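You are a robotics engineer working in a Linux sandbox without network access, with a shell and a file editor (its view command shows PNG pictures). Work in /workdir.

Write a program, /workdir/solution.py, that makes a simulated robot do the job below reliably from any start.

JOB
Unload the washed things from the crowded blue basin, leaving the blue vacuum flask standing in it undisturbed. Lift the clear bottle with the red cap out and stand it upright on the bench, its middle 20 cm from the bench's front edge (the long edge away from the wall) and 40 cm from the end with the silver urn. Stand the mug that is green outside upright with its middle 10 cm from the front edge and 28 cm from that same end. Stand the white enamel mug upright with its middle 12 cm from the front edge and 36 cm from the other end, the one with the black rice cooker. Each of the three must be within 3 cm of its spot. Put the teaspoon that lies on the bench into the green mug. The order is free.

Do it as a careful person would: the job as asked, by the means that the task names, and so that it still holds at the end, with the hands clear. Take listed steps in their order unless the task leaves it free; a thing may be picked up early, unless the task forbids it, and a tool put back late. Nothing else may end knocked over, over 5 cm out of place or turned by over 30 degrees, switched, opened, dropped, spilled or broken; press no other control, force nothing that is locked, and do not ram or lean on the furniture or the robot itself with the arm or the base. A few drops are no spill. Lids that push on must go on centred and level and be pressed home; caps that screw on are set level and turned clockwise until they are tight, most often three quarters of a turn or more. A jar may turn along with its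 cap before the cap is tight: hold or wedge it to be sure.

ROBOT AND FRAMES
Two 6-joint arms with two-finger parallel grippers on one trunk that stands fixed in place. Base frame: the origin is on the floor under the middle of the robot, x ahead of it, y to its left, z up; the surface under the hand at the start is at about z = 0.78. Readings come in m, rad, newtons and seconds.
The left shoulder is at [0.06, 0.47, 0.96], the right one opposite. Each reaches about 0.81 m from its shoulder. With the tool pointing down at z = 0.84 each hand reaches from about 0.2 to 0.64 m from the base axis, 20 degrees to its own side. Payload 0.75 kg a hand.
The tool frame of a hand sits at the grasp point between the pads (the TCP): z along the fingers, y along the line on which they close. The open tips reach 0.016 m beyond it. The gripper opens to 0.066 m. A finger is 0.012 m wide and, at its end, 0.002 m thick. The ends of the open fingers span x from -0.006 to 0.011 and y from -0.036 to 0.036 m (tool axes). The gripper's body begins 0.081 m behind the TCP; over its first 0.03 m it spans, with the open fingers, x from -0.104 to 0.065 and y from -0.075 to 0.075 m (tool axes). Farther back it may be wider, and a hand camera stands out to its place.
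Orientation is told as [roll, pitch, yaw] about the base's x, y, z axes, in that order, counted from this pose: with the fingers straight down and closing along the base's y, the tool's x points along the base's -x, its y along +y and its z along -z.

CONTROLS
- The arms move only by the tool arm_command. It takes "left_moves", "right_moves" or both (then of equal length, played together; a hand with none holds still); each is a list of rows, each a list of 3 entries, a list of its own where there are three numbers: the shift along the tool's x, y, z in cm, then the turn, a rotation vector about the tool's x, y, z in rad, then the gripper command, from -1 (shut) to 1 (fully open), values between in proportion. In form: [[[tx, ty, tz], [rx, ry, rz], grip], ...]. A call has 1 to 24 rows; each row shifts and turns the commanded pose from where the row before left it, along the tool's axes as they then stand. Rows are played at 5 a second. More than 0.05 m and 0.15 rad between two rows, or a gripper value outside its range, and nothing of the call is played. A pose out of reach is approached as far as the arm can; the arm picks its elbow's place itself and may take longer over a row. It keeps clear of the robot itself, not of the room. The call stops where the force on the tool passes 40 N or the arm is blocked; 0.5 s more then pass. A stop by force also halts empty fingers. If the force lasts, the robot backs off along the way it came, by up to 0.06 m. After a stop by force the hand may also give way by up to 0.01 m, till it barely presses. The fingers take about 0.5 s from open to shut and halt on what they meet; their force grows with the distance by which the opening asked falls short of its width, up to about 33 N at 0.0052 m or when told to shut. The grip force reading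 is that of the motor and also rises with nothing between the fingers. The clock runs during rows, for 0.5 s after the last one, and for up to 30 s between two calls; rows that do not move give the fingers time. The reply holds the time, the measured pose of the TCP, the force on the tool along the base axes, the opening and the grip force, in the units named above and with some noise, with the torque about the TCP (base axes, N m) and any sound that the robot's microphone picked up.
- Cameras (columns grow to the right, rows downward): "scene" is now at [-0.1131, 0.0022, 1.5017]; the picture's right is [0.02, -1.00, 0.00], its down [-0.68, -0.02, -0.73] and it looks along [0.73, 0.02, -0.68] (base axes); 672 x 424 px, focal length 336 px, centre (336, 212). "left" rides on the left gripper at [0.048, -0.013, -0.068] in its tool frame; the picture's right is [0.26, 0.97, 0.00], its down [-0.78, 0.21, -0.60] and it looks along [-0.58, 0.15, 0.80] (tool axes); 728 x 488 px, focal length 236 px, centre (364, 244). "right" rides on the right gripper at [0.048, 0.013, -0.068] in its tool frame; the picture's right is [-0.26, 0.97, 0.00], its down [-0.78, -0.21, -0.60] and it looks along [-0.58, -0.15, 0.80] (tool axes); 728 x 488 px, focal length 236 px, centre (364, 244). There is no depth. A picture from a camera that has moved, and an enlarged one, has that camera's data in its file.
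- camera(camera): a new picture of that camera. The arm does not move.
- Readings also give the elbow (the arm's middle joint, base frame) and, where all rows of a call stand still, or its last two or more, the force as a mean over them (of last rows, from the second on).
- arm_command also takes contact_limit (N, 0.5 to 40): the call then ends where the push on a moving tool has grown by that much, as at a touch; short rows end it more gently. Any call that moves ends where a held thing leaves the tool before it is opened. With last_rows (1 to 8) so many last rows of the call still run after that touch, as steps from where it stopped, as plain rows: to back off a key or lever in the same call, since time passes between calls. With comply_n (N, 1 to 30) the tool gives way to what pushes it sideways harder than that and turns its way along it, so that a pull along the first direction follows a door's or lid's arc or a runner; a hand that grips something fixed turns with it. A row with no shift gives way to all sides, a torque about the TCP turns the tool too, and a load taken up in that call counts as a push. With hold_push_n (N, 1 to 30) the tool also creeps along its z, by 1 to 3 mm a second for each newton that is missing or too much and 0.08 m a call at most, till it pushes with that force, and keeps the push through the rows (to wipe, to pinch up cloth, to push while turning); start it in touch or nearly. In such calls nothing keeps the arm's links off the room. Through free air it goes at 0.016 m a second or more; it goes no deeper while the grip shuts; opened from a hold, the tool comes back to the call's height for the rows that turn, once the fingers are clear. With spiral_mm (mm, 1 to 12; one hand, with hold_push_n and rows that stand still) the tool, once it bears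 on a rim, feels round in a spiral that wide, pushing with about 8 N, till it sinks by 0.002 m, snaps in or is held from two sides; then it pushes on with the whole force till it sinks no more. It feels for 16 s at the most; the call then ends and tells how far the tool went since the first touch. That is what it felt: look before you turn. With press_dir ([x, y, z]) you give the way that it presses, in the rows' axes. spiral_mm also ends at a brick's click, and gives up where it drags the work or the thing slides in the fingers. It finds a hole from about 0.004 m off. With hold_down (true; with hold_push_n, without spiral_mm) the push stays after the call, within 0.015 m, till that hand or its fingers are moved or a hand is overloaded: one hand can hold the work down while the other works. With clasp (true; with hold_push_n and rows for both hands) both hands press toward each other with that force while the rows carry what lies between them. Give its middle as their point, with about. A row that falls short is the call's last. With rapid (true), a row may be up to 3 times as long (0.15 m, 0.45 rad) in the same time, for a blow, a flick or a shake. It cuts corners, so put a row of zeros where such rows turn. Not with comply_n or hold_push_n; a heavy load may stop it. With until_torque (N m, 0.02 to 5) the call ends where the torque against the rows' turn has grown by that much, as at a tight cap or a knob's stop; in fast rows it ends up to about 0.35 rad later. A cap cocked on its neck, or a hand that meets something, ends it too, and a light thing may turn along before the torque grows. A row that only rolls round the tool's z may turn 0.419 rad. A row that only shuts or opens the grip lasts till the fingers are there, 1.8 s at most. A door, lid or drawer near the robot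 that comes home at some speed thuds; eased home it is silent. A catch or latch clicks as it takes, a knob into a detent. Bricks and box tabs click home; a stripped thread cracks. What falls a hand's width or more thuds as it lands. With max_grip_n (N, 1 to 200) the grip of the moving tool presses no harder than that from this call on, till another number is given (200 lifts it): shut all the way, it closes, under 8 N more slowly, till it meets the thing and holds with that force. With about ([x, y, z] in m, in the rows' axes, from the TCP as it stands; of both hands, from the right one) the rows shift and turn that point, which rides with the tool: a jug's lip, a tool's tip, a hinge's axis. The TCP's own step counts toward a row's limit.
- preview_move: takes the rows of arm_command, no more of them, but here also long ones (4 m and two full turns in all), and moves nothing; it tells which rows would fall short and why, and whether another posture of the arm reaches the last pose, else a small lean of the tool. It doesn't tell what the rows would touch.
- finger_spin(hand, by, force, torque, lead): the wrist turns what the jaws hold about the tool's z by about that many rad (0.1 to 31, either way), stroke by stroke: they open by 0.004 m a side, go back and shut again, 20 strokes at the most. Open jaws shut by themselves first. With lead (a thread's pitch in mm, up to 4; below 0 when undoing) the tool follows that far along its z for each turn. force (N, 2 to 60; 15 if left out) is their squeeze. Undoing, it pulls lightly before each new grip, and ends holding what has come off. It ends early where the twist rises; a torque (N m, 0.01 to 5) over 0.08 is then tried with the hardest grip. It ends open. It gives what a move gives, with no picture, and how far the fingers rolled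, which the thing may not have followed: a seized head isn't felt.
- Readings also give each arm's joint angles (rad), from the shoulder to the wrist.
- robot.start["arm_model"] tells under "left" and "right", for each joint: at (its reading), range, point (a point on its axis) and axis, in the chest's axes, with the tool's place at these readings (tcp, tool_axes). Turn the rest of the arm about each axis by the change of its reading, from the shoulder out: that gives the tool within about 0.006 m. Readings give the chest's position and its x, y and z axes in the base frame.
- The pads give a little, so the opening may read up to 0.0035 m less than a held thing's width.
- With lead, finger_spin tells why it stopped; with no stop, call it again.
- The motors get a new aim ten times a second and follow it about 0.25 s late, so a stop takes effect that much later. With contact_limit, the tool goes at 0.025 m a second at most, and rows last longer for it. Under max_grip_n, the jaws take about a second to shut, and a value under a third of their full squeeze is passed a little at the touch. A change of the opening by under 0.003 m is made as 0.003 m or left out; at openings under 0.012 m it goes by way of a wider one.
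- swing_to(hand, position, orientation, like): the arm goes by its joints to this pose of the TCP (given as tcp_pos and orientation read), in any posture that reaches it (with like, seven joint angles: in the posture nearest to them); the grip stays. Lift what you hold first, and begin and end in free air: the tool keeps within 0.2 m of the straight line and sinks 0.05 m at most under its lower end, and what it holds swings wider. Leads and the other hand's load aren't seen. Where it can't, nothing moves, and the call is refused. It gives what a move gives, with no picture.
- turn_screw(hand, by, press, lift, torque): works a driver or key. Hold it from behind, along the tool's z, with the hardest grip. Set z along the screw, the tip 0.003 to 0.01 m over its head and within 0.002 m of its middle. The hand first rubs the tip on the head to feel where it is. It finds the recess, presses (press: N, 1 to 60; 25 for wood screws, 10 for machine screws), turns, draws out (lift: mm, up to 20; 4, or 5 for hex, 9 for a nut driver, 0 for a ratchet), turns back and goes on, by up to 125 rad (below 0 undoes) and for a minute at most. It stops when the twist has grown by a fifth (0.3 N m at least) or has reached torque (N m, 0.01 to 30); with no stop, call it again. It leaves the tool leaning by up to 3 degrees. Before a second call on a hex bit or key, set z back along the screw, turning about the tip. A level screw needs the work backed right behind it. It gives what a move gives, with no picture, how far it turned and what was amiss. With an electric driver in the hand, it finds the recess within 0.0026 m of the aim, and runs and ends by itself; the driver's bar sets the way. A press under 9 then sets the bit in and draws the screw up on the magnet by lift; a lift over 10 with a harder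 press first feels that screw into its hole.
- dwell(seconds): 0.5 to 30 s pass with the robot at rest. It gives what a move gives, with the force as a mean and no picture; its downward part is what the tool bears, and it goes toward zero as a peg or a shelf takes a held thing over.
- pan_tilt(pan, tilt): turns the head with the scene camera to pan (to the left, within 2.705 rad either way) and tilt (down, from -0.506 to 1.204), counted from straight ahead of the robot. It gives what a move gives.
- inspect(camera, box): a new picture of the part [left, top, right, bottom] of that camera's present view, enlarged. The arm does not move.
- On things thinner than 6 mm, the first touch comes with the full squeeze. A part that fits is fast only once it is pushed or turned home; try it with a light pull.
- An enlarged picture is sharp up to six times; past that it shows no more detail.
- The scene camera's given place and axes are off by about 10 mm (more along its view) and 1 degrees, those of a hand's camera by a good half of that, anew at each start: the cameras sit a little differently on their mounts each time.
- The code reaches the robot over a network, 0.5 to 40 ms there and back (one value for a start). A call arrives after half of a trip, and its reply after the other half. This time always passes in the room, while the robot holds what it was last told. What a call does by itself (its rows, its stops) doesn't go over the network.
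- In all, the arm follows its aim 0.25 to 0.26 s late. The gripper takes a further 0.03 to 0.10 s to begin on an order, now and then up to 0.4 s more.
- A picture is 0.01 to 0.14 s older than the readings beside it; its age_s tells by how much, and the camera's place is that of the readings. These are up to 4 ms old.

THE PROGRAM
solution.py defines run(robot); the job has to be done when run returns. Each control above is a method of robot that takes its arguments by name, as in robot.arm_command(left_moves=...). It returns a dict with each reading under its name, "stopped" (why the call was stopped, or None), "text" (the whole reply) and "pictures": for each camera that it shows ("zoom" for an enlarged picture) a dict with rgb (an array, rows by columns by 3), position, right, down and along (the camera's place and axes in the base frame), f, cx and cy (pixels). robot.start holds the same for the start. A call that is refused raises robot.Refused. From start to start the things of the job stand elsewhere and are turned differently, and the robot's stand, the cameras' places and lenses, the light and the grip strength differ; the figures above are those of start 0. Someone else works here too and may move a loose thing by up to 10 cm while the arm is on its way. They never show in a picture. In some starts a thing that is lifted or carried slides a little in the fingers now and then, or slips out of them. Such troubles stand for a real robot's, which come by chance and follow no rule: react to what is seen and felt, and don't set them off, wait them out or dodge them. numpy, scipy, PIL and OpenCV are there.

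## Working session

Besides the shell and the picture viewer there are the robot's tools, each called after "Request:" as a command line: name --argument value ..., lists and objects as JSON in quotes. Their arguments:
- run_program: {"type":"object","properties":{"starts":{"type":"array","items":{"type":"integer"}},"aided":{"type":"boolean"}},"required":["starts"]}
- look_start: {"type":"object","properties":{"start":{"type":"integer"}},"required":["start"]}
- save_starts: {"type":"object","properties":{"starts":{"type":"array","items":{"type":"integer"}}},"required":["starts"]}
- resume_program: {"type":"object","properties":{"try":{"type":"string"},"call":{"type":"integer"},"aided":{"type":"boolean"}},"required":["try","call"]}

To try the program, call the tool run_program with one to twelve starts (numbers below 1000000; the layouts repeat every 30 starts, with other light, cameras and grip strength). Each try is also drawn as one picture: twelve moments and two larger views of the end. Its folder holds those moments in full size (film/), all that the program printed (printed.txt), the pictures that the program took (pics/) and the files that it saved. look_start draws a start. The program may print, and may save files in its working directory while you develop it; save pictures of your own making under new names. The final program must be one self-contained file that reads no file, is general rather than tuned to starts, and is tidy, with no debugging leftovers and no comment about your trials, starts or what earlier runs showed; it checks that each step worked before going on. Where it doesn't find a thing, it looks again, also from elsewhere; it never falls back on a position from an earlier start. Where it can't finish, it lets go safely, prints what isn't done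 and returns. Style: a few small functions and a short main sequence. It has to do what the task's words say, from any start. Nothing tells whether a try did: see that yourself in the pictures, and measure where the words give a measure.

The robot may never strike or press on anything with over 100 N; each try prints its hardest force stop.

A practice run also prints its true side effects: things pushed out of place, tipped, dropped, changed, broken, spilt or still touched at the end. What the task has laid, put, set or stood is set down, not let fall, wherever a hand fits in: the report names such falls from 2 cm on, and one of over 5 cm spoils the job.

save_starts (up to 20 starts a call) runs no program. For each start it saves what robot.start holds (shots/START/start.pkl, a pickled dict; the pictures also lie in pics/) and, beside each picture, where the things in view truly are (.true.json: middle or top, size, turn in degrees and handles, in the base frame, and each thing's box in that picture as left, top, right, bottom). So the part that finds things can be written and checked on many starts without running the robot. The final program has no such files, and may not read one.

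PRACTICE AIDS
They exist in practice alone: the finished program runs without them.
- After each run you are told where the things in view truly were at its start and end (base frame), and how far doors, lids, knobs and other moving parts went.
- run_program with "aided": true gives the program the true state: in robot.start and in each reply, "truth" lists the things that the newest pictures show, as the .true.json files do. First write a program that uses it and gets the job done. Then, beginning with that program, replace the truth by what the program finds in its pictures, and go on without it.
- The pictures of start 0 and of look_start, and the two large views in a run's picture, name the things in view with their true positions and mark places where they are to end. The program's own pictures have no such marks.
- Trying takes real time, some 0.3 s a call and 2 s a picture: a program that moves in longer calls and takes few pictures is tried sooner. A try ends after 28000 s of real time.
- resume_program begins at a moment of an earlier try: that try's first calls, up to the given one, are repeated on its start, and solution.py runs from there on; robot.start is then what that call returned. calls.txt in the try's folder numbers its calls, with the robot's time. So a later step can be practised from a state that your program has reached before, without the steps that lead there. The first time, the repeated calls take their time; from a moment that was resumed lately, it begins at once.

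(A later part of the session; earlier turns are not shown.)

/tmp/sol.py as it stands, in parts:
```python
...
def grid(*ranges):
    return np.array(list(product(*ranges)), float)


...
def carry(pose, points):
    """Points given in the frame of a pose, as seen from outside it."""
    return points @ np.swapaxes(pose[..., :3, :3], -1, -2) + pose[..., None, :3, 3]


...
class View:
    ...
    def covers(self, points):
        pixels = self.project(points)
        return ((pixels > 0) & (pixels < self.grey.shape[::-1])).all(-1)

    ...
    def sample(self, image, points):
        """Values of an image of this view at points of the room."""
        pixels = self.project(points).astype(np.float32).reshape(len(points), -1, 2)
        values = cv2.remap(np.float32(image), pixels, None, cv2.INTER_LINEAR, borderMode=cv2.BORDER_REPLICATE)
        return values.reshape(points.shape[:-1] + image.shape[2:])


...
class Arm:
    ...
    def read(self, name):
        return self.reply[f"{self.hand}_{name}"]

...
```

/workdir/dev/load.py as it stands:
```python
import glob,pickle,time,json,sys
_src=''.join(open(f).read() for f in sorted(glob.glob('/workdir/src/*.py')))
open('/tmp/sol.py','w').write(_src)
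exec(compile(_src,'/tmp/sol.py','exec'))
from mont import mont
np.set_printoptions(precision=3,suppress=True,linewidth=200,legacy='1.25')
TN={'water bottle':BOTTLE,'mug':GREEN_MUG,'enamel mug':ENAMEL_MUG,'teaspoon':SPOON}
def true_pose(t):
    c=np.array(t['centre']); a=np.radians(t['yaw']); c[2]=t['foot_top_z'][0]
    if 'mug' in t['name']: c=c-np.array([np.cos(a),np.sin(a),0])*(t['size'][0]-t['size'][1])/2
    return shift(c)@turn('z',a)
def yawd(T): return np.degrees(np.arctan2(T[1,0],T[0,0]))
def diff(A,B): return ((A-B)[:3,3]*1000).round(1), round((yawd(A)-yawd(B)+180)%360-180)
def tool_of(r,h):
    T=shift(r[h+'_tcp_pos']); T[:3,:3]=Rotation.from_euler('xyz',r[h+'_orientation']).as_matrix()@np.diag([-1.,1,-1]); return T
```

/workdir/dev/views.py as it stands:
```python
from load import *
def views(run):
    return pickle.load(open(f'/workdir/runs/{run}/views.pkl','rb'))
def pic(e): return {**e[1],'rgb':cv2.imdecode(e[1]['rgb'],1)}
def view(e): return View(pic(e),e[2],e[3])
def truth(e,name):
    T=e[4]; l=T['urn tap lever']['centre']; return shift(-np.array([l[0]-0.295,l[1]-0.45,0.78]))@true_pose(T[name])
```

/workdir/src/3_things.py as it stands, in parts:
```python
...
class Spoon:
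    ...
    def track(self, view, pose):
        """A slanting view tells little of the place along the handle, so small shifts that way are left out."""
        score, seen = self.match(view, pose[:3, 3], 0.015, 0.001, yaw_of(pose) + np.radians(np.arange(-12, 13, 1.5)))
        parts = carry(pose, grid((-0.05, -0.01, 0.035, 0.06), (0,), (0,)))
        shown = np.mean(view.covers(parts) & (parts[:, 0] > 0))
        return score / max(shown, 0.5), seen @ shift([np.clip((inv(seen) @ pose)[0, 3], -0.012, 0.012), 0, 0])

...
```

```bash
cd /workdir && cat src/4_plan.py
```

```text
# ---------------------------------------------------------------- the arms

UPPER_ARM, FOREARM, HAND = np.array([0.05955, 0, 0.3]), 0.3, 0.1997
JOINT_RANGE = np.array([[-2.5, -1.7, 0.75, -2.9, 0.3, -2.9], [2.5, 1.15, 2.75, 2.9, 2.1, 2.9]])
JOINT_PLAY = np.array([0.003, 0.012, 0.007, 0.005, 0.005, 0.002])  # how far friction keeps a joint from its aim
SHOULDER_MOMENT = 1.08  # kg m


class Arm:
    """One arm with its gripper and camera."""

    def __init__(self, robot, hand):
        self.robot, self.hand, self.reply = robot, hand, robot.start
        self.command, self.slack, self.opening = self.reading(), np.zeros(6), WIDE_OPEN
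        self.beige, self.empty_force = 1.0, np.inf
        self.bench = np.eye(4)  # the bench's pose in the base frame, as this arm finds it
        self.offsets = np.zeros(6)  # true joint angles less their readings
        self.mount = np.eye(4)  # carries the camera's stated pose to the true one, in the tool frame

    def read(self, name):
        return self.reply[f"{self.hand}_{name}"]

    def reading(self):
        """The tool's pose in the base frame, as the motors tell it."""
        pose = shift(self.read("tcp_pos"))
        pose[:3, :3] = Rotation.from_euler("xyz", self.read("orientation")).as_matrix()
        return pose @ turn("y", np.pi)

    def tool(self):
        return self.links(self.joints(inv(self.bench) @ self.reading()) + self.offsets)[1]

    def shoulder(self):
        return inv(self.bench) @ shift([0.06, 0.47 * SIDE[self.hand], 0.96])

    def links(self, joints):
        """Poses of the forearm and the tool."""
        q = np.moveaxis(joints, -1, 0)
        forearm = self.shoulder() @ turn("z", q[0]) @ turn("y", q[1]) @ shift(UPPER_ARM) @ turn("y", q[2])
        return forearm, forearm @ shift(FOREARM * UP) @ turn("z", q[3]) @ turn("y", q[4]) @ turn("z", q[5]) @ shift(HAND * UP)

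    def joints(self, tool):
        """Joint angles for a tool pose; out of reach, the elbow bends backward."""
        x, y, z = np.moveaxis((inv(self.shoulder()) @ tool @ [0, 0, -HAND, 1])[..., :3], -1, 0)
        span, upper, bend = np.sqrt(x * x + y * y + z * z), length(UPPER_ARM), np.arctan2(UPPER_ARM[0], UPPER_ARM[2])
        a, b = (np.arccos(np.clip((span ** 2 + u ** 2 - v ** 2) / (2 * span * u), -1, 1))
                for u, v in ((upper, FOREARM), (FOREARM, upper)))
        short = np.maximum(span - upper - FOREARM, 0)
        q = [np.arctan2(y, x), np.arccos(z / span) - bend - a + short, a + b + bend - 2 * short]
        forearm, _ = self.links(np.stack(q + [0 * x] * 3, -1))
        wrist = np.moveaxis(np.swapaxes(forearm[..., :3, :3], -1, -2) @ tool[..., :3, :3], (-2, -1), (0, 1))
        return np.stack(q + [np.arctan2(wrist[1, 2], wrist[0, 2]), np.arccos(np.clip(wrist[2, 2], -1, 1)),
                             np.arctan2(wrist[2, 1], -wrist[2, 0])], -1)

    def burden(self, joints, mass):
        """Cost of the moment on the shoulder, which can't lift much more than SHOULDER_MOMENT."""
        forearm, tool = self.links(joints)
        masses = (0.87, forearm), (0.74, tool @ shift(-HAND * UP)), (0.43 + mass, tool)
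        moment = sum(part * length((pose - self.shoulder())[..., :2, 3]) for part, pose in masses)
        return 0.03 * np.exp((moment - SHOULDER_MOMENT) / 0.04)

    def outline(self, opening):
        """Points on the fingers and on the rest of the hand, in the tool frame."""
        sections = (0.016, 0.005, 0.003), (0, 0.011, 0.011), (-0.015, 0.017, 0.02), (-0.03, 0.023, 0.027), (-0.05, 0.026, 0.028)
        fingers = [grid((0.002 - half, 0.002 + half), (-opening / 2 - thick, opening / 2 + thick), (z,))
                   for z, half, thick in sections]
        rail = grid((-0.034, 0, 0.034), np.linspace(-0.075, 0.075, 7), (-0.1, -0.079))
        rail[:, 0] = 0.002 + rail[:, 0] * (1 - 60 * rail[:, 1] ** 2)
        housing = grid((-0.106, -0.08, -0.055), (-0.024, 0.024), (-0.135, -0.113, -0.092))
        camera = grid((0.045, 0.066), np.array([-0.025, -0.005]) * SIDE[self.hand], (-0.088, -0.068))
        wrist = grid((-0.025, 0.025), (-0.025, 0.025), (-0.22, -0.19, -0.16, -0.13))
        return np.concatenate(fingers), np.concatenate([rail, housing, camera, wrist])

    def anchor(self):
        """Make the commanded pose known: rows count from it."""
        self.command, self.slack = self.reading(), np.zeros(6)
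        position, orientation, like = (list(self.read(name)) for name in ("tcp_pos", "orientation", "joint angles"))
        with suppress(self.robot.Refused):
            self.reply = self.robot.swing_to(hand=self.hand, position=position, orientation=orientation, like=like)

    def play(self, commands):
        for first in range(0, len(commands), 24):
            poses = np.array([self.command, *commands[first:first + 24]])
            rows = [[(100 * step[:3]).tolist(), step[3:].tolist(), 2 * self.opening / WIDE_OPEN - 1]
                    for step in steps(np.eye(4), inv(poses[:-1]) @ poses[1:])]
            self.reply = self.robot.arm_command(**{self.hand + "_moves": rows})
            self.command = poses[-1]
            if reason := self.reply["stopped"]:
                self.command, self.slack = self.reading(), np.zeros(6)
                raise Trouble(f"the {self.hand} arm {reason}")

    def follow(self, tools, pace=0.035):
        """Go along tool poses, at most pace a row. The commands lead the joints by their present lag."""
        path = self.joints(tools)
        path += np.outer(np.linspace(1, 0, len(path)) ** 4, self.joints(self.tool()) - path[0])
        aims = [self.joints(inv(self.bench) @ self.command)]
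        for change in np.diff(path, axis=0):
            slack = np.clip(self.slack + 5 * change, -JOINT_PLAY, JOINT_PLAY)
            aims.append(aims[-1] + change + slack - self.slack)
            self.slack = slack
        _, poses = self.links(np.array(aims))
        moves = steps(poses[:-1], poses[1:])
        rows = np.max([length(moves[:, :3]) / pace, length(moves[:, 3:]) / 0.12, length(np.diff(aims, axis=0)) / 0.2], 0)
        clock = np.append(0, np.cumsum(rows + 1e-6))
        ticks = clock[-1] * np.sin(np.linspace(0, np.pi / 2, int(clock[-1] * np.pi / 2) + 2)[1:]) ** 2
        self.play(self.bench @ self.links(make_interp_spline(clock, aims, k=1)(ticks))[1])

    def go(self, goal, pace=0.015, within=0.003):
        """Go straight to a tool pose and correct for what the soft joints fall short."""
        if strain(self.joints(goal)) > 0.15:
            raise Trouble(f"the {self.hand} arm can't reach that far")
        for _ in range(3):
            step = steps(self.tool(), goal)
            if length(step[:3]) < within and length(step[3:]) < 0.04:
                break
            self.follow(stepped(self.tool(), np.linspace(0, step, 30)), pace)

    def touch_down(self, travel, stride=0.002):
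        """Sink in small steps till the tool stays behind or is pushed back; tells whether that came within travel."""
        lags, pushes = [], []
        for _ in range(round(travel / stride)):
            self.play([shift(-stride * UP) @ self.command])
            lags.append((self.reading() - self.command)[2, 3])
            pushes.append(self.read("wrist_force")[2])
            if (lags[-1] - min(lags[-5:])) / 0.004 + (pushes[-1] - min(pushes[-5:])) / 15 > 1:
                return True
        return False

    def grip(self, opening):
        if opening != self.opening:
            self.opening = opening
            self.play(3 * [self.command])

    def holds(self, thing):
        """A very thin thing leaves no opening to be read, but the fingers press harder than when they are empty."""
        width = self.read("opening") + 0.001 * (self.read("finger_force") > self.empty_force + 2)
        return thing.held_width[0] < width < thing.held_width[1]

    def check_hold(self, thing):
        if not self.holds(thing):
            raise Trouble(f"the {self.hand} hand does not hold the {thing.name}")

    def look(self):
        picture = self.robot.camera(camera=self.hand)["pictures"][self.hand]
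        view = View(picture, self.beige, self.tool() @ self.mount @ inv(self.reading()))
        outer = self.outline(self.opening)[0]
        inner = np.clip(outer, [-1, -self.opening / 2, -1], [1, self.opening / 2, 1])
        for finger in (outer[:, 1] > 0, outer[:, 1] < 0):
            view.taken |= view.silhouette(carry(self.tool(), np.concatenate([outer[finger], inner[finger]])))
        return view

    def calibrate_hand(self):
        """Feel the empty grip; find the camera's colour cast and true place while the fingers show against the wall."""
        self.grip(0)
        self.empty_force = self.read("finger_force")
        self.grip(WIDE_OPEN)
        picture = self.robot.camera(camera=self.hand)["pictures"][self.hand]
        self.beige = beige_of(picture)
        self.mount = shift(fit_fingertips(View(picture, self.beige), self.reading()))

    def rest(self):
        side = SIDE[self.hand]
        return inv(self.bench) @ shift([0.41, 0.45 * side, 1.27]) @ pointing(-0.26 * side, 1.31)


# ---------------------------------------------------------------- planning

# Upright cylinders (x, y, radius, top) to keep out of: the urn, its tap, the cooker, the bowl before it.
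FITTINGS = [(0.451, 0.45, 0.15, 0.44), (0.30, 0.45, 0.03, 0.21), (0.423, -0.45, 0.16, 0.26), (0.13, -0.5, 0.105, 0.09)]

Move = namedtuple("Move", "cost arm thing before after place drop", defaults=[None] * 6)
NO_MOVE, NO_LOAD = Move(np.inf), np.zeros((0, 3))


class Room:
    """What the hands must keep clear of."""

    def __init__(self, basin, flask, things):
        self.basin = basin
        behind = [(*point[:2], 0.07, 0.22) for point in carry(basin, grid((0.265,), (0.13, 0.04), (0,)))]
        standing = [(*(pose @ [x, 0, 0, 1])[:2], radius, pose[2, 3] + top)
                    for thing, pose in things.items() for x, radius, top in thing.columns]
        self.columns = np.float32(FITTINGS + behind + standing + [(*flask[:2], 0.04, 0.27)])

    def gaps(self, points, floor):
        """Distance of each point from whatever is nearest; floor is the lowest it may go."""
        x, y, z = np.ascontiguousarray(np.moveaxis(points, -1, 0), np.float32)
        u, v = np.float32(np.moveaxis(np.abs((points - self.basin[:3, 3]) @ self.basin[:3, :2]) - BASIN_CORE, -1, 0))
        out, level = outside(u, v), np.clip(z, 0, BASIN_HEIGHT - 0.005)
        wall = outside(np.abs(out - 0.046 - level / 6) - 0.002, z - level)
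        lip = outside(np.abs(out - 0.079) - 0.009, np.abs(z - BASIN_HEIGHT + 0.005) - 0.005)
        deck, shelf = outside(x + 0.04, z - 0.055), BENCH_LENGTH / 2 + 0.05 - y
        columns = [outside(np.sqrt((x - cx) ** 2 + (y - cy) ** 2) - radius, z - top) for cx, cy, radius, top in self.columns]
        return np.min([z - floor, wall, lip, deck, shelf] + columns, 0)

    def place_costs(self, thing, places):
        """Cost of how close a thing comes to others at each of these places and on its way down there."""
        points = np.concatenate([thing.shape + z * UP for z in (0, 0.05, 0.1, 0.14)])
        return tightness(self.gaps(carry(places, points), -1).min(-1))

    def arm_gaps(self, arm, joints, opening, load=NO_LOAD):
        """Clearance of points all over the forearm, the hand and its load."""
        forearm, tool = arm.links(joints)
        fingers, hand = arm.outline(opening)
        return np.concatenate([self.gaps(carry(tool, np.concatenate([fingers, load])), -0.025),
                               self.gaps(carry(tool, hand), -0.005),
                               self.gaps(carry(forearm, np.linspace(0.1 * UP, FOREARM * UP, 8)), 0) - 0.03], -1)

    def reach_costs(self, arm, tools, thing):
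        """Cost of going through each row of tool poses to take or leave a thing; infinite where the arm can't."""
        joints = arm.joints(tools)
        able = (strain(joints).max(1) == 0) & (np.ptp(joints, axis=1).max(1) < 1.2)
        gaps = np.zeros(len(tools))
        gaps[able] = self.arm_gaps(arm, joints[able], thing.opening).min((1, 2))
        return tightness(gaps) + 0.5 * arm.burden(joints[:, -1], thing.mass)


def tightness(gap):
    return np.where(gap > 0.003, 0.06 * np.exp(-gap / 0.012), np.inf)


def outside(a, b):
    """Distance from the corner where both a and b are below zero."""
    return np.sqrt(np.maximum(a, 0) ** 2 + np.maximum(b, 0) ** 2) + np.minimum(np.maximum(a, b), 0)


def strain(joints):
    return np.abs(joints - np.clip(joints, *JOINT_RANGE)).sum(-1)


def backed(tool, up, back):
    return shift(up * UP) @ tool @ shift(-back * UP)


def stops(thing, tool):
    """The tool's poses on the way to a grip, with the grip as the last."""
    return np.stack([backed(tool, *standoff) for standoff in thing.standoffs] + [tool], -3)


def best_move(arms, room, thing, grips, pose, places, costs, drop):
    """The arm, grip and place that leave most room; the thing comes straight down there by drop."""
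    best = NO_MOVE
    for arm in arms:
        picks = room.reach_costs(arm, stops(thing, pose @ grips.before), thing) + grips.cost
        for k in np.argsort(picks)[:400]:
            if picks[k] + costs.min() + 0.003 >= best.cost:
                break
            tools = places @ grips.after[k]
            puts = room.reach_costs(arm, np.hstack([stops(thing, tools), backed(tools[:, None], drop, 0)]), thing)
            travel = length(arm.joints(tools) - arm.joints(pose @ grips.before[k]))
            totals = picks[k] + puts + costs + 0.0012 * travel ** 2
            if totals.min() < best.cost:
                best = Move(totals.min(), arm, thing, grips.before[k], grips.after[k], places[totals.argmin()], drop)
    return best


def route(arm, room, start, goal, opening, load=NO_LOAD, mass=0.0):
    """Tool poses along a clear way, found by jiggling via points. A load stays level if it can."""
    ends = np.array([start, goal])
    level = len(load) > 0 and start[2, :3] @ goal[2, :3] > 0.95 and np.ptp(arm.joints(ends), axis=0).max() < 2.5
    lowest = carry(ends, np.vstack([PADS, load]))[..., 2].min(1)
    raised = shift(np.outer(np.maximum(BASIN_HEIGHT + 0.05 - lowest, 0), UP)) @ ends
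    if level:
        ends, raised, spread = steps(start, ends), steps(start, raised), np.array([1, 1, 1, 0, 0, 3]) * 0.08
    else:
        ends, raised, spread = arm.joints(ends), np.clip(arm.joints(raised), *JOINT_RANGE), np.array([2, 2, 3, 3, 3, 3]) * 0.1

    def path(vias, count):
        weights = BSpline(np.clip(np.arange(-2, 8) / 5, 0, 1), np.eye(7), 2)(np.linspace(0, 1, count))
        states = weights[:, 1:6] @ vias + weights[:, ::6] @ ends
        return arm.joints(stepped(start, states)) if level else states

    def cost(joints):
        gaps = room.arm_gaps(arm, joints, opening, load)
        crowding = 6 * np.exp(-gaps / 0.009).sum(-1) + 2000 * np.exp(-gaps.min(-1) / 0.003)
        strides = length(np.gradient(joints, axis=1) * [2, 2, 1.5, 0.7, 0.7, 0.5])
        effort = 3 * strides ** 2 + 300 * strain(joints) + 30 * arm.burden(joints, mass)
        return ((1 + crowding) * (strides + 0.02) + effort).sum(1)

    vias = np.array([(ends[0] + raised[0]) / 2, *np.linspace(*raised, 3), (ends[1] + raised[1]) / 2])
    random = np.random.default_rng(0)
    for scale in np.geomspace(1.2, 0.08, 70):
        bumps = np.exp(-((np.arange(5) - random.uniform(-0.5, 4.5, (20, 1))) / random.uniform(0.5, 2, (20, 1))) ** 2)
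        trials = vias + scale * spread * random.normal(size=(20, 1, 6)) * random.random((20, 1, 1)) * bumps[..., None]
        trials[0] = vias
        vias = trials[cost(path(trials, 50)).argmin()]
    joints = path(vias, 200)
    gaps = room.arm_gaps(arm, joints, opening, load).min(1)
    if gaps.min() < min(0.004, gaps[0] - 0.002, gaps[-1] - 0.002) or strain(joints).max() > strain(joints[0]) + 0.08:
        raise Trouble(f"there is no clear way for the {arm.hand} arm")
    return arm.links(joints)[1]


def drawn_in(arm, room, opening, load, mass):
    """Where to take a load first, just off its floor, so that it is near enough to the shoulder to be lifted."""
    shifts = patch(0.008 * UP, 0.06, 0.01).reshape(-1, 3)
    joints = arm.joints(shift(np.linspace(shifts / 3, shifts, 3, axis=1)) @ arm.tool())
    costs = tightness(room.arm_gaps(arm, joints, opening, load).min((1, 2))) + 2 * arm.burden(joints[:, -1], mass)
    return shift(shifts[np.argmin(np.minimum(costs, 1) + 0.1 * length(shifts))]) @ arm.tool()


def travel(arm, room, goal):
    """Take the empty hand to a pose; where the arm is stopped, it sets out once more."""
    with suppress(Trouble):
        return arm.follow(route(arm, room, arm.tool(), goal, arm.opening))
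    arm.follow(route(arm, room, arm.tool(), goal, arm.opening), pace=0.015)


def viewpoints(arm, room, point, count):
    """Tool poses in free air that show a point, in postures as unlike as can be."""
    choices = grid(range(0, 360, 30), (15, 50, 85), range(-150, 151, 60), (0,), (-0.1, 0.1), (-0.14,))
    yaw, tilt, roll = np.radians(choices[:, :3]).T
    postures = arm.joints(shift(point) @ pointing(yaw, tilt, 0, roll) @ shift(choices[:, 3:]))
    postures = postures[(strain(postures) == 0) & (room.arm_gaps(arm, postures, WIDE_OPEN).min(1) > 0.06)]
    chosen = [postures[0]]
    while len(chosen) < count:
        chosen.append(postures[length(postures[:, None] - chosen).min(1).argmax()])
    return arm.links(np.array(sorted(chosen, key=lambda joints: joints[5])))[1]


def sight_cap(arm, room, bottle):
    """Look at the bottle's cap from all round; gives the joints, and the camera's places and rays in the tool frame."""
    cap, sights = BOTTLE.cap.mean(0), []
    for tool in viewpoints(arm, room, bottle + cap, 10):
        travel(arm, room, tool)
        view = arm.look()
        score, seen = BOTTLE.find(view, bottle, 0.07, close=True)
        if score > 0.5:
            eye, spot = carry(inv(arm.tool()), np.array([view.origin, seen[:3, 3] + cap]))
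            sights.append(np.concatenate([arm.joints(arm.tool()), eye, unit(spot - eye)]))
    if len(sights) < 5:
        raise Trouble(f"the {arm.hand} hand does not see the bottle's cap")
    return np.split(np.array(sights), [6, 9], axis=1)


def fit_arms(arms, sights, bottle):
    """Correct the bench's place and each arm's joints and camera, so that all sights meet at the cap."""
    usual = np.append([0.005, 0.012, 0.001], np.radians(2 * [1.2, 0.5, 0.5, 3, 2, 2, 0.4, 0.4, 0.4]))

    def misses(arm, errors, cap, joints, eyes, rays):
        tools = arm.links(joints + errors[:6])[1] @ turn(errors[6:])
        return np.cross(rays, carry(inv(tools), cap)[:, 0] - eyes).ravel() / 0.001

    def misfit(p):
        cap = bottle + BOTTLE.cap.mean(0, keepdims=True) + p[:3]
        each = zip(arms, np.split(p[3:], 2), sights)
        return np.concatenate([p / usual] + [misses(arm, errors, cap, *sight) for arm, errors, sight in each])

    fit = least_squares(misfit, 0 * usual, loss="soft_l1", x_scale=usual)
    if np.abs(fit.fun).mean() > 1.5:
        raise Trouble("the hands' views of the cap disagree")
    for arm, errors in zip(arms, np.split(fit.x[3:], 2)):
        arm.offsets, arm.mount, arm.bench = errors[:6], turn(errors[6:]) @ arm.mount, arm.bench @ shift(fit.x[:3])
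```

```bash
cd /workdir && cat src/6_main.py
```

```text
# ---------------------------------------------------------------- the job

SPOTS = {BOTTLE: np.array([0.20, BENCH_LENGTH / 2 - 0.40, 0]),
         GREEN_MUG: np.array([0.10, BENCH_LENGTH / 2 - 0.28, 0]),
         ENAMEL_MUG: np.array([0.12, 0.36 - BENCH_LENGTH / 2, 0])}
ORDER = BOTTLE, GREEN_MUG, ENAMEL_MUG, SPOON
NEAR_ENOUGH = 0.021  # the 3 cm that are allowed, less what the camera may be off by
AWKWARD = 0.045  # a move that costs more is worth a stopover
AREAS = (np.array([0.17, 0.36, 0]), 0.25), (np.array([0.18, 0, 0]), 0.19), (np.array([0.17, -0.3, 0]), 0.19)
YAWS = turn("z", np.radians(np.arange(0, 360, 15)))
ONTO_BENCH, INTO_MUG = 0.04, 0.12  # how far a thing comes straight down at its place


class Job:
    def __init__(self, robot):
        self.robot, self.arms = robot, [Arm(robot, hand) for hand in SIDE]
        self.things, self.failures = {}, Counter()
        self.grips = {thing: thing.grips() for thing in ORDER}
        self.spoon_put_in = self.spoon_in_mug = False

    def prepare(self):
        """Raise the hands out of the view, calibrate the cameras and find the bench."""
        for arm in self.arms:
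            arm.anchor()
            start, rest = arm.joints(np.array([arm.tool(), arm.rest()]))
            way = make_interp_spline([0, 0.2, 1], [start, start - [0, 0.25, 0, 0, 0, 0], rest], k=1)
            arm.follow(arm.links(way(np.linspace(0, 1, 100)))[1])
            arm.calibrate_hand()
        self.robot.pan_tilt(pan=-0.05, tilt=0.85)
        picture = self.robot.camera(camera="scene")["pictures"]["scene"]
        bench, frame = fit_bench(self.robot, picture)
        self.scene = View(picture, beige_of(picture), frame)
        for arm in self.arms:
            arm.bench = bench

    def calibrate(self):
        """Tie the arms' readings to the scene camera by the bottle, which all the cameras see."""
        bottle, sights = self.pose(BOTTLE)[:3, 3], []
        for arm in self.arms:
            try:
                sights.append(sight_cap(arm, self.room(), bottle))
            finally:
                self.survey()
            if length(self.pose(BOTTLE)[:3, 3] - bottle) > 0.002:
                raise Trouble("the bottle has moved")
        fit_arms(self.arms, sights, bottle)

    def zoom(self, middle, half):
        return enlarged(self.robot, self.scene, middle + np.concatenate([ring(half + 0.03, 0), ring(half * 0.6, 0.26)]))

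    def park(self):
        for arm in self.arms:
            if length(steps(arm.tool(), arm.rest())[:3]) > 0.06:
                travel(arm, self.room(), arm.rest())

    def survey(self):
        """Take the hands out of the view and find everything anew."""
        self.park()
        views = [self.zoom(*area) for area in AREAS]
        self.basin = find_basin(views[1])
        self.flask = find_flask(views[1], self.basin)
        self.things, self.spoon_in_mug = {}, False
        for thing in ORDER:
            self.spot(thing, views, AREAS)
        self.search()
        self.park()

    def search(self):
        """Look for what is missing with the hand cameras, from above each area in turn."""
        for middle, half in AREAS:
            if missing := [thing for thing in self.left_to_do() if thing not in self.things]:
                arm = self.arms[int(middle[1] < 0)]
                x, y, _ = middle - arm.shoulder()[:3, 3]
                aim = pointing(np.arctan2(y, x), np.hypot(x, y) - 0.25)
                travel(arm, self.room(), shift(middle) @ aim @ shift([0.07, 0, -0.34]))
                view = arm.look()
                for thing in missing:
                    self.spot(thing, [view], [(middle, half)])

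    def spot(self, thing, views, areas):
        """Note where the best of these views shows a thing."""
        if thing is SPOON and self.spoon_put_in and GREEN_MUG in self.things:
            self.spoon_in_mug = SPOON.stands_in(views[0], self.things[GREEN_MUG])
        if self.done(thing):
            return
        score, pose, view = best_of(thing.find(view, *area) + (view,) for view, area in zip(views, areas))
        if score < thing.least_score:
            return
        if outside(*np.abs(inv(self.basin) @ pose)[:2, 3] - BASIN_CORE) < 0.046:
            sight = view.origin - pose[:3, 3] - thing.height * UP
            pose = shift(sight * BASIN_FLOOR / sight[2]) @ pose
        self.things[thing] = pose
        for view in views:
            view.taken |= view.silhouette(carry(pose, thing.shape))

    def pose(self, thing):
        if thing not in self.things:
            raise Trouble(f"the {thing.name} is not in sight")
        return self.things[thing]

    def room(self, without=None, things=None):
        return Room(self.basin, self.flask, {t: pose for t, pose in (things or self.things).items() if t is not without})

    def done(self, thing):
        if thing is SPOON:
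            return self.spoon_in_mug
        return thing in self.things and length(carry(self.things[thing], thing.middles) - SPOTS[thing]).max() < NEAR_ENOUGH

    def plan(self, thing, pose, things):
        """The best move that brings a thing from pose to where it belongs, among these things."""
        room = self.room(thing, things)
        if thing is SPOON:
            leans = shift([0.004, 0, 0.013]) @ turn("y", np.radians([76, 86])) @ shift([-0.07, 0, -0.005])
            places, costs, drop = things[GREEN_MUG] @ (YAWS[:, None] @ leans).reshape(-1, 4, 4), np.zeros(1), INTO_MUG
        else:
            aside = np.concatenate([np.zeros((1, 3)), ring(0.007, 0, 8)])
            places = shift(SPOTS[thing] + aside)[:, None] @ YAWS @ shift(-thing.middles.mean(0))
            off = length(carry(places, thing.middles) - SPOTS[thing]).max(-1)
            costs = 1.5 * (off - off.min()) + room.place_costs(thing, places)
            if thing is GREEN_MUG and SPOON in things:  # the handle had better point away from the spoon
                costs += 0.008 * (1 + YAWS[:, :3, 0] @ unit(things[SPOON][:3, 3] - SPOTS[thing]))
            places, costs, drop = places[costs.argmin(0), range(len(YAWS))], costs.min(0), ONTO_BENCH
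        return best_move(self.arms, room, thing, self.grips[thing], pose, places, costs, drop)

    def stopover(self, thing, things):
        """A move to a free place from which the thing can be taken on well, once the others stand as given."""
        room, pose = self.room(thing, things), self.things[thing]
        if thing is SPOON:
            spots = grid((0.085,), (0.23, 0.53), (0,))
        else:
            spots = carry(self.basin, grid((-0.03,), (0.06 * np.sign(SPOTS[thing][1]),), (BASIN_FLOOR,)))
        places = (shift(spots)[:, None] @ YAWS[::3]).reshape(-1, 4, 4)
        costs = room.place_costs(thing, places) + [self.plan(thing, place, things).cost for place in places]
        return best_move(self.arms, self.room(thing), thing, self.grips[thing], pose, places, costs, ONTO_BENCH)

    def next_move(self, thing):
        """The next move toward bringing a thing to its place. A spoon that would get boxed in is laid aside first."""
        if SPOON in self.things and thing in ORDER[:2] and self.failures[SPOON] < 3:
            later = {**self.things, **{t: shift(SPOTS[t]) @ turn("z", np.pi / 2) for t in ORDER[:2] if not self.done(t)}}
            direct = self.plan(SPOON, self.things[SPOON], later)
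            if direct.cost > AWKWARD and (move := self.stopover(SPOON, later)).cost < direct.cost:
                return move
        direct = self.plan(thing, self.pose(thing), self.things)
        if direct.cost > 2 * AWKWARD and (move := self.stopover(thing, self.things)).cost < direct.cost:
            return move
        if direct is NO_MOVE:
            raise Trouble(f"no hand can take the {thing.name}")
        return direct

    def approach(self, move):
        """Close in on the thing by stages, and at each one see where it is now; gives the tool's pose for the grip."""
        arm, thing, pose = move.arm, move.thing, self.things[move.thing]
        hover = stops(thing, pose @ move.before)[0]
        arm.grip(thing.opening)
        travel(arm, self.room(), hover)
        for stage in range(len(thing.standoffs)):
            arm.go(stops(thing, pose @ move.before)[stage], within=0.006 if stage == 0 else 0.003)
            score, pose = thing.track(arm.look(), pose)
            if score < 0.4 or length((pose - self.things[thing])[:2, 3]) > 0.01 + 0.004 * self.failures[thing]:
                arm.go(hover, within=0.012)
                raise Trouble(f"the {arm.hand} hand does not see the {thing.name} where it was")
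        return pose @ move.before

    def pick_up(self, move, grip):
        arm, thing = move.arm, move.thing
        if thing is SPOON:
            arm.go(backed(grip, 0.008, 0))
            arm.touch_down(0.022)
            arm.go(backed(arm.tool(), 0.001, 0), within=0.0007)
        else:
            arm.go(grip)
        arm.grip(0)
        arm.check_hold(thing)
        if arm.burden(arm.joints(grip), thing.mass) > 0.008:
            arm.go(drawn_in(arm, self.room(thing), *cargo(move)), pace=0.008, within=0.012)
        arm.go(backed(arm.tool(), *thing.lift), within=0.01)
        if (arm.tool() - grip)[2, 3] < 0.01:
            raise Trouble(f"the {arm.hand} arm does not get the {thing.name} up")

    def put_down(self, move):
        arm, thing, put = move.arm, move.thing, move.place @ move.after
        above = backed(put, move.drop, 0)
        arm.follow(route(arm, self.room(thing), arm.tool(), above, *cargo(move)), pace=0.025)
        arm.go(above, within=0.005)
        arm.check_hold(thing)
        if move.drop == INTO_MUG:
            self.check_mug_unmoved()
            arm.go(put)
            self.spoon_put_in = True
        else:
            arm.go(backed(put, 0.012, 0))
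            arm.touch_down(0.045)
            if thing is SPOON:  # the fingertips have to be off the bench to open
                arm.go(backed(arm.tool(), 0.006, 0), within=0.002)
        self.things[thing] = move.place

    def check_mug_unmoved(self):
        """The hand hides much of the green mug, but no green may show beside where it stood."""
        mug = self.things[GREEN_MUG]
        view = self.zoom(mug[:3, 3], 0.1)
        there = view.silhouette(carry(mug, GREEN_MUG.shape * [1.2, 1.2, 1]))
        if np.sum(view.green & ~there) > 0.05 * np.sum(there):
            raise Trouble("the green mug has moved")

    def carry_out(self, move):
        """Make a move. What can't be brought to its place is set back."""
        arm, thing = move.arm, move.thing
        back = move._replace(place=self.things[thing], drop=ONTO_BENCH)
        tries = 3 * [move] + 2 * [back] if attempt(self.pick_up, move, self.approach(move)) else []
        made = next((each for each in tries if arm.holds(thing) and attempt(self.put_down, each)), None)
        if made is None and arm.holds(thing):
            attempt(arm.touch_down, 0.3)
        attempt(arm.grip, thing.opening)
        for stop in stops(thing, arm.tool())[1::-1]:
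            arm.go(stop, within=0.012)
        if made is not move:
            raise Trouble(f"the {thing.name} did not get to its place")

    def left_to_do(self):
        return [thing for thing in ORDER if not self.done(thing)]

    def step(self):
        """Work on the first thing that is left; one that keeps failing lets the others go first."""
        things = [thing for thing in self.left_to_do() if thing is not SPOON or self.done(GREEN_MUG)]
        move = NO_MOVE._replace(thing=min(things, key=lambda thing: self.failures[thing] // 3))
        try:
            move = self.next_move(move.thing)
            self.carry_out(move)
        except Trouble:
            self.note_failure(move)
            raise

    def note_failure(self, move):
        """With each failure, grips like the one that was tried get dearer."""
        self.failures[move.thing] += 1
        if move.arm:
            before, _, cost = self.grips[move.thing]
            unlike = length(steps(move.before, before) / np.repeat([0.02, 0.4], 3))
            cost += 0.004 * self.failures[move.thing] ** 2 * np.exp(-unlike ** 2)


def cargo(move):
    """The fingers' opening, the thing's shape in the tool frame and its mass, while it is carried."""
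    return move.thing.held_width[1], carry(inv(move.after), move.thing.shape), move.thing.mass


def attempt(action, *arguments, times=1):
    """Tells whether an action went through, at one of so many tries."""
    for _ in range(times):
        try:
            action(*arguments)
            return True
        except Trouble as trouble:
            print(trouble)
    return False


def run(robot):
    job = Job(robot)
    if attempt(job.prepare, times=3) and attempt(job.survey, times=3):
        attempt(job.calibrate, times=3)
        for _ in range(20):
            attempt(job.step)
            if attempt(job.survey, times=2) and not job.left_to_do():
                return
    print("Not done:", ", ".join(thing.name for thing in job.left_to_do()))
```

```bash
cd /workdir && cat dev/wrap.py && cat dev/t_det.py && cat dev/dg.sh && cat dev/fin.py && ls runs | tail -40
```

```text
# ================================================================ development only
import pickle, time, traceback
np.set_printoptions(precision=3, suppress=True, linewidth=200, legacy='1.25')
import builtins, re
_LOGF = open('log.txt', 'w', buffering=1)
def print(*a, quiet=False):
    s = ' '.join(map(str, a))
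    if not quiet: builtins.print(s[:160])
    _LOGF.write(re.sub(r' +', ' ', s.replace('array(', '')).replace('[ ', '[').replace(' ]', ']').replace(' ,', ',').replace(',', '').replace('(', '').replace(')', '') + '\n')
TN = {'water bottle': BOTTLE, 'mug': GREEN_MUG, 'enamel mug': ENAMEL_MUG, 'teaspoon': SPOON}
FINDS = []
TRUTH, VIEWS, STATE = {}, [], {'n': 0, 't': 0}


def _true(thing):
    t = TRUTH.get(next(k for k, v in TN.items() if v is thing))
    if t is None or 'urn tap lever' not in TRUTH: return None
    c = np.array(t['centre']); a = np.radians(t['yaw']); c[2] = t['foot_top_z'][0]
    if 'mug' in t['name']: c = c - np.array([np.cos(a), np.sin(a), 0]) * (t['size'][0] - t['size'][1]) / 2
    l = TRUTH['urn tap lever']['centre']
    return (c - [l[0] - 0.295, l[1] - 0.45, 0.78]).round(3), t['yaw'], t['tilt']


def _p(T): return None if T is None else (T[:3, 3].round(3), round(np.degrees(np.arctan2(T[1, 0], T[0, 0]))))


class Spy:
    def __init__(s, robot): s.r = robot; s.start = robot.start; s.Refused = robot.Refused
    def __getattr__(s, name):
        def call(**kw):
            r = getattr(s.r, name)(**kw); STATE['n'] += 1; STATE['t'] = r.get('t', STATE['t'])
            for t in r.get('truth') or []: TRUTH[t['name']] = t
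            if r.get('pictures'): STATE['pic'] = list(r['pictures'].values())[0]
            if name in ('arm_command', 'swing_to'):
                extra = [l for l in r['text'].split('\n') if not l.startswith(('left_', 'right_', 'chest', 'stops so', 'head', 't:', 'left joints', 'right joints'))]
                if extra: print('   #%d' % STATE['n'], name, extra, r['left_joint angles'], r['right_joint angles'], quiet=True)
            return r
        return call


def _wrap(owner, name, after):
    f = getattr(owner, name) if not isinstance(owner, dict) else owner[name]
    def g(*a, **k):
        t0 = time.process_time(); r = f(*a, **k); after(r, time.process_time() - t0, *a, **k); return r
    owner.__setitem__(name, g) if isinstance(owner, dict) else setattr(owner, name, g)


def _log(*a): print('#%d' % STATE['n'], *a, quiet=True)
def _view(r, dt, s, picture, beige=1.0, frame=np.eye(4)):
    s.index = len(VIEWS)
    VIEWS.append((STATE['n'], {**picture, 'rgb': cv2.imencode('.png', picture['rgb'])[1]}, beige, frame, dict(TRUTH), [(a.tool(), a.opening) for a in STATE.get('arms', [])]))
_wrap(View, '__init__', _view)
_wrap(Job, '__init__', lambda r, dt, s, robot: STATE.update(arms=s.arms))
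def _find(r, dt, s, view, near, half, close=False):
    FINDS.append(('close' if close else 'find', view.index, s.name, near, half))
    if not close and r[0] > 0.35: _log('  v%d' % view.index, 'find', s.name, round(r[0], 2), _p(r[1]), 'true', _true(s))
def _track(r, dt, s, view, pose):
    FINDS.append(('track', view.index, s.name, pose, None))
    _log('  v%d' % view.index, 'CLOSE', s.name, round(r[0], 2), _p(r[1]), 'true', _true(s))
for _c in (Bottle, Mug, Spoon): _wrap(_c, 'find', _find); _wrap(_c, 'track', _track)
_wrap(globals(), 'least_squares', lambda r, dt, *a, **k: len(r.x) == 21 and _log('CAL n', (len(r.fun) - 21) // 3, 'res %.2f max %.1f' % (np.abs(r.fun).mean(), np.abs(r.fun).max()), np.degrees(r.x[3:]).round(1), r.x[:3]))
def _m(m):
    if m.arm is None: return 'NO_MOVE'
    return '%s %s cost %.3f grip %s z%s y%s place %s' % (m.thing.name, m.arm.hand, m.cost, m.before[:3, 3].round(3), m.before[:3, 2].round(2), m.before[:3, 1].round(2), _p(m.place))
_wrap(Job, 'next_move', lambda r, dt, s, t: _log('MOVE', _m(r), 'cpu %.1f' % dt))
_wrap(globals(), 'route', lambda r, dt, arm, room, a, b, opening, load=NO_LOAD, mass=0: _log('  route M %.2f gap %.3f strain %.2f top %.2f cpu %.1f' % (1.08 + 0.04 * np.log(arm.burden(arm.joints(r), mass).max() / 0.03), room.arm_gaps(arm, arm.joints(r), opening, load).min(), strain(arm.joints(r)).max(), r[:, 2, 3].max(), dt)))
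_wrap(Arm, 'go', lambda r, dt, s, goal, **k: _log('   go', goal[:3, 3], 'err', (steps(goal, s.tool()) * [1000, 1000, 1000, 57, 57, 57]).round(1), 'op', s.reply[s.hand + '_opening']))
_wrap(Arm, 'touch_down', lambda r, dt, s, *a, **k: _log('   touch', r, s.tool()[:3, 3], s.reply[s.hand + '_wrist_force']))
_td = Arm.touch_down
def _td2(s, *a, **k):
    STATE['td'] = []; r = _td(s, *a, **k); _log('   steps', STATE.pop('td')); return r
Arm.touch_down = _td2
_wrap(Arm, 'play', lambda r, dt, s, c: STATE.get('td', []).append('%.1f/%.0f' % (s.tool()[2, 3] * 1000, s.reply[s.hand + '_wrist_force'][2])))
_wrap(Arm, 'grip', lambda r, dt, s, o: _log('   grip', o, s.reply[s.hand + '_opening'], s.reply[s.hand + '_wrist_force']))
_wrap(Spoon, 'stands_in', lambda r, dt, *a: _log('  stands_in', r))
_wrap(Job, 'put_down', lambda r, dt, s, m: _log('PUT', m.thing.name))
_run = run


def run(robot):
    try: _run(Spy(robot))
    except Exception: print(traceback.format_exc(), quiet=True); raise
    finally:
        _log('END cpu %.0f t %.0f' % (time.process_time(), STATE['t'])); pickle.dump(VIEWS, open('views.pkl', 'wb')); pickle.dump(FINDS, open('finds.pkl', 'wb'))
from views import *
import collections
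which=sys.argv[1]; R=collections.defaultdict(list); NM={t.name:(k,t) for k,t in TN.items()}
for run in sys.argv[2:]:
    run=run.rstrip('/').split('/')[-1]; V=views(run); F=pickle.load(open(f'/workdir/runs/{run}/finds.pkl','rb')); seen=set()
    for kind,i,name,near,half in F:
        k,t=NM[name]
        if which not in name or kind=='close' or k not in V[i][4]: continue
        T=truth(V[i],k); key=(kind,name,tuple(np.ravel(near).round(3)),tuple(tuple(np.round(V[i][4][n]['centre'],2)) for n in TN if n in V[i][4]))
        if key in seen and kind=='find': continue
        seen.add(key); v=view(V[i]); t0=time.time()
        if t is SPOON and kind=='find':
            for n in ('mug','enamel mug','water bottle'): v.taken|=v.silhouette(carry(truth(V[i],n),TN[n].shape))
        if kind=='track':
            tool,op=min(V[i][5],key=lambda a:length(a[0][:3,3]-v.origin)); a=Arm.__new__(Arm); a.hand='left'; outer=a.outline(op)[0]; inner=np.clip(outer,[-1,-op/2,-1],[1,op/2,1])
            for f in (outer[:,1]>0,outer[:,1]<0): v.taken|=v.silhouette(carry(tool,np.concatenate([outer[f],inner[f]])))
        sc,P=t.find(v,near,half) if kind=='find' else t.track(v,near)
        c=near if kind=='find' else near[:3,3]; there=np.abs(T[:2,3]-c[:2]).max()<(half-.01 if half else .02) and V[i][4][k]['tilt']<30
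        d,y=diff(P,T); ok=length(d[:2])<12 and (t is not SPOON or abs(y)<20)
        R[name,kind,'hit' if ok and there else 'edge' if ok else 'MISS' if there else 'false'].append((round(sc,2),run[2:3]+'s'+run[9:],i,d,y,time.time()-t0))
for k,L in sorted(R.items()):
    L.sort(key=lambda x:x[0]*(1 if k[2]=='hit' else -1)); D=np.array([x[3] for x in L]); Y=np.abs([x[4] for x in L])
    print(*k,len(L),'med',np.median([x[0] for x in L]).round(2),[x[:3] for x in L[:4]],*(('d',D.mean(0).round(1),D.std(0).round(1),'yaw',Y.max(),L[Y.argmax()][1:3],'t %.2f'%np.mean([x[5] for x in L])) if k[2]=='hit' else ()))
#!/bin/sh
# digest of a log
for r in "$@"; do echo "== $r"; grep -vE " find | go | route |CAL| touch |grip 0\.|CLOSE bottle" /workdir/runs/$r/log.txt | sed 's/ cpu.*//; s/teaspoon/sp/; s/ mug//' | cut -c1-${W:-150}; done
from views import *
import re
# final accuracy: true distance of both middles from the spots, and the scene camera's error
for run in sys.argv[1:]:
    run=run.rstrip('/').split('/')[-1]; L=open(f'/workdir/runs/{run}/log.txt').read().split('\n'); out=[]
    for t in SPOTS:
        best=None
        for l in L:
            m=re.match(r'#(\d+) v\d+ find %s ([\d.]+) \[(.*?)\] (\S+) true \[(.*?)\] (\S+)'%t.name,l)
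            if m and (best is None or (int(m[1]),float(m[2]))>best[0]): best=(int(m[1]),float(m[2])),np.array(m[3].split(),float),np.array(m[5].split(),float),float(m[6])
        _,f,tr,yaw=best; d=length(carry(shift(tr)@turn('z',np.radians(yaw)),t.middles)-SPOTS[t])*1000
        out.append('%-7s e%-8s'%('/'.join('%.0f'%x for x in d),'%.0f,%.0f'%tuple((f-tr)[:2]*1000)))
    print(run[:3],run[9:].rjust(4),*out)
014_start9
015_start9
016_start15
016_start2
016_start3
016_start7
017_start61
017_start63
017_start64
017_start67
017_start68
017_start70
017_start75
017_start76
017_start77
017_start83
017_start86
017_start87
018_start61
018_start70
018_start83
018_start86
019_start61
019_start70
019_start86
020_start86
021_start76
022_start87
023_start62
023_start66
023_start71
023_start72
023_start73
023_start74
023_start78
023_start79
023_start80
023_start81
023_start82
023_start84
```

```bash
cd /workdir && for f in 1_geom 2_vision 3_things 4_plan 6_main; do diff dev/src_023/$f.py src/$f.py; done
```

```text
16c16
< from scipy.signal import find_peaks
---
> from scipy.signal import correlate, find_peaks
60c60
<         guesses = [rim for rim in self.bright_discs(view, near + self.height * UP, half) if self.colours_fit(view, rim)]
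---
>         guesses = [rim for rim in self.circles(view, near + self.height * UP, half) if self.colours_fit(view, rim)]
68c68
<                              for disc in self.bright_discs(view, guess + rise * UP, 0.03)[:3])
---
>                              for disc in self.circles(view, guess + rise * UP, 0.03)[:3])
71,72c71,72
<     def bright_discs(self, view, middle, half, step=0.002):
<         """The likeliest places for the mouth: its white inside is ringed by a darker edge."""
---
>     def circles(self, view, middle, half, step=0.002):
>         """The likeliest places for the mouth: it is ringed by edges, most of all by ones that darken outward."""
74,78c74,78
<         slope = np.stack(np.gradient(gaussian_filter(view.sample(view.light, points), 1)), -1)
<         slope /= length(slope)[..., None] + 0.06
<         spokes = patch(0, self.mouth + 2 * step, step)
<         kernel = -spokes * np.exp(-((length(spokes) - self.mouth) / step) ** 2)[..., None]
<         score = sum(cv2.filter2D(slope[..., k], -1, kernel[..., k], borderType=cv2.BORDER_CONSTANT) for k in (0, 1))
---
>         slope = np.stack(np.gradient(gaussian_filter(view.sample(view.light, points), 1)), -1) @ [1, 1j]
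>         slope /= np.abs(slope) + 0.06
>         inward = patch(0, self.mouth + 2 * step, step) @ [-1, -1j, 0] / self.mouth
>         band = np.exp(-((np.abs(inward) - 1) * self.mouth / step) ** 2)
>         score = sum(correlate(slope ** power, band * inward ** power, "same").real for power in (1, 2))
142c142
<         score, seen = self.match(view, pose[:3, 3], 0.025, 0.001, yaw_of(pose) + np.radians(np.arange(-12, 13, 1.5)))
---
>         score, seen = self.match(view, pose[:3, 3], 0.015, 0.001, yaw_of(pose) + np.radians(np.arange(-12, 13, 1.5)))
144c144,149
<         return View(picture, self.beige, self.tool() @ self.mount @ inv(self.reading()))
---
>         view = View(picture, self.beige, self.tool() @ self.mount @ inv(self.reading()))
>         outer = self.outline(self.opening)[0]
>         inner = np.clip(outer, [-1, -self.opening / 2, -1], [1, self.opening / 2, 1])
>         for finger in (outer[:, 1] > 0, outer[:, 1] < 0):
>             view.taken |= view.silhouette(carry(self.tool(), np.concatenate([outer[finger], inner[finger]])))
>         return view
315,318c320,323
< def fit_joints(arm, room, bottle):
<     """Look at the bottle's cap from all round; gives the errors of the joints, the camera's aim and the bench's place."""
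<     cap, sights = bottle + BOTTLE.cap.mean(0), []
<     for tool in viewpoints(arm, room, cap, 10):
---
> def sight_cap(arm, room, bottle):
>     """Look at the bottle's cap from all round; gives the joints, and the camera's places and rays in the tool frame."""
>     cap, sights = BOTTLE.cap.mean(0), []
>     for tool in viewpoints(arm, room, bottle + cap, 10):
323c328
<             eye, spot = carry(inv(arm.tool()), np.array([view.origin, seen[:3, 3] + cap - bottle]))
---
>             eye, spot = carry(inv(arm.tool()), np.array([view.origin, seen[:3, 3] + cap]))
325c330
<     if len(sights) < 6:
---
>     if len(sights) < 5:
327,328c332
<     joints, eyes, rays = np.split(np.array(sights), [6, 9], axis=1)
<     usual = np.append(np.radians([1.2, 0.5, 0.5, 3, 2, 2, 0.4, 0.4, 0.4]), [0.005, 0.012, 0.001])
---
>     return np.split(np.array(sights), [6, 9], axis=1)
330,332d333
<     def misfit(p):
<         local = carry(inv(arm.links(joints + p[:6])[1] @ turn(p[6:9])), (cap + p[9:])[None])[:, 0]
<         return np.append(np.cross(rays, local - eyes) / 0.001, p / usual)
334,337c335,337
<     fit = least_squares(misfit, np.zeros(12), loss="soft_l1", x_scale=usual)
<     if np.abs(fit.fun).mean() > 1.5:
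<         raise Trouble(f"the {arm.hand} hand's views of the cap disagree")
<     return fit.x[:6], turn(fit.x[6:9]), shift(fit.x[9:])
---
> def fit_arms(arms, sights, bottle):
>     """Correct the bench's place and each arm's joints and camera, so that all sights meet at the cap."""
>     usual = np.append([0.005, 0.012, 0.001], np.radians(2 * [1.2, 0.5, 0.5, 3, 2, 2, 0.4, 0.4, 0.4]))
338a339,341
>     def misses(arm, errors, cap, joints, eyes, rays):
>         tools = arm.links(joints + errors[:6])[1] @ turn(errors[6:])
>         return np.cross(rays, carry(inv(tools), cap)[:, 0] - eyes).ravel() / 0.001
339a343,352
>     def misfit(p):
>         cap = bottle + BOTTLE.cap.mean(0, keepdims=True) + p[:3]
>         each = zip(arms, np.split(p[3:], 2), sights)
>         return np.concatenate([p / usual] + [misses(arm, errors, cap, *sight) for arm, errors, sight in each])
> 
>     fit = least_squares(misfit, 0 * usual, loss="soft_l1", x_scale=usual)
>     if np.abs(fit.fun).mean() > 1.5:
>         raise Trouble("the hands' views of the cap disagree")
>     for arm, errors in zip(arms, np.split(fit.x[3:], 2)):
>         arm.offsets, arm.mount, arm.bench = errors[:6], turn(errors[6:]) @ arm.mount, arm.bench @ shift(fit.x[:3])
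36,45c36,46
<     def calibrate(self, arm):
<         """Tie an arm's readings to the scene camera by the bottle, which both see."""
<         bottle = self.pose(BOTTLE)[:3, 3]
<         try:
<             offsets, aim, place = fit_joints(arm, self.room(), bottle)
<         finally:
<             self.survey()
<         if length(self.pose(BOTTLE)[:3, 3] - bottle) > 0.002:
<             raise Trouble("the bottle has moved")
<         arm.offsets, arm.mount, arm.bench = offsets, aim @ arm.mount, arm.bench @ place
---
>     def calibrate(self):
>         """Tie the arms' readings to the scene camera by the bottle, which all the cameras see."""
>         bottle, sights = self.pose(BOTTLE)[:3, 3], []
>         for arm in self.arms:
>             try:
>                 sights.append(sight_cap(arm, self.room(), bottle))
>             finally:
>                 self.survey()
>             if length(self.pose(BOTTLE)[:3, 3] - bottle) > 0.002:
>                 raise Trouble("the bottle has moved")
>         fit_arms(self.arms, sights, bottle)
191a193,194
>             if thing is SPOON:  # the fingertips have to be off the bench to open
>                 arm.go(backed(arm.tool(), 0.006, 0), within=0.002)
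210c213
<         arm.grip(thing.opening)
---
>         attempt(arm.grip, thing.opening)
258,259c261
<         for arm in job.arms:
<             attempt(job.calibrate, arm, times=3)
---
>         attempt(job.calibrate, times=3)
```

```bash
cd /workdir && python - <<'E'
import re
p='src/3_things.py'; s=open(p).read()
s=s.replace("""        parts = carry(pose, grid((-0.05, -0.01, 0.035, 0.06), (0,), (0,)))
        shown = np.mean(view.covers(parts) & (parts[:, 0] > 0))
""","""        parts = carry(pose, grid((-0.05, -0.01, 0.035, 0.06), (-0.007, 0.007), (0.007,)))
        shown = np.mean(view.covers(parts) * (parts[:, 0] > 0) * view.sample(~view.taken, parts))
""")
open(p,'w').write(s)
E
cat dev/views.py | head -30; cd dev; time python t_det.py spoon ../runs/017_* ../runs/02[23]_*
```

```text
from load import *
def views(run):
    return pickle.load(open(f'/workdir/runs/{run}/views.pkl','rb'))
def pic(e): return {**e[1],'rgb':cv2.imdecode(e[1]['rgb'],1)}
def view(e): return View(pic(e),e[2],e[3])
def truth(e,name):
    T=e[4]; l=T['urn tap lever']['centre']; return shift(-np.array([l[0]-0.295,l[1]-0.45,0.78]))@true_pose(T[name])
teaspoon find edge 4 med 0.85 [(0.87, '7s63', 5), (0.85, '7s70', 36), (0.85, '7s83', 36), (0.67, '7s67', 5)]
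teaspoon find false 297 med 0.47 [(0.58, '3s62', 55), (0.58, '3s62', 61), (0.58, '3s71', 55), (0.58, '3s71', 71)]
teaspoon find hit 137 med 0.9 [(0.66, '7s61', 51), (0.66, '7s61', 56), (0.69, '7s67', 4), (0.73, '3s82', 47)] d [-0.  -0.4  1.4] [1.7 2.2 2. ] yaw 4 ('7s70', 40) t 0.36
teaspoon track MISS 4 med 0.73 [(0.73, '3s78', 79), (0.73, '3s78', 83), (0.73, '3s78', 84), (0.67, '7s61', 70)]
teaspoon track false 5 med 0.07 [(0.22, '7s61', 75), (0.15, '7s63', 34), (0.07, '3s81', 46), (0.07, '3s82', 46)]
teaspoon track hit 125 med 0.7 [(0.4, '3s84', 87), (0.44, '3s84', 72), (0.44, '3s84', 82), (0.45, '7s76', 34)] d [0.5 0.6 1.7] [3.3 4.1 2.5] yaw 10 ('3s84', 87) t 0.09
real	2m46.867s
user	2m45.090s
sys	0m0.593s
```

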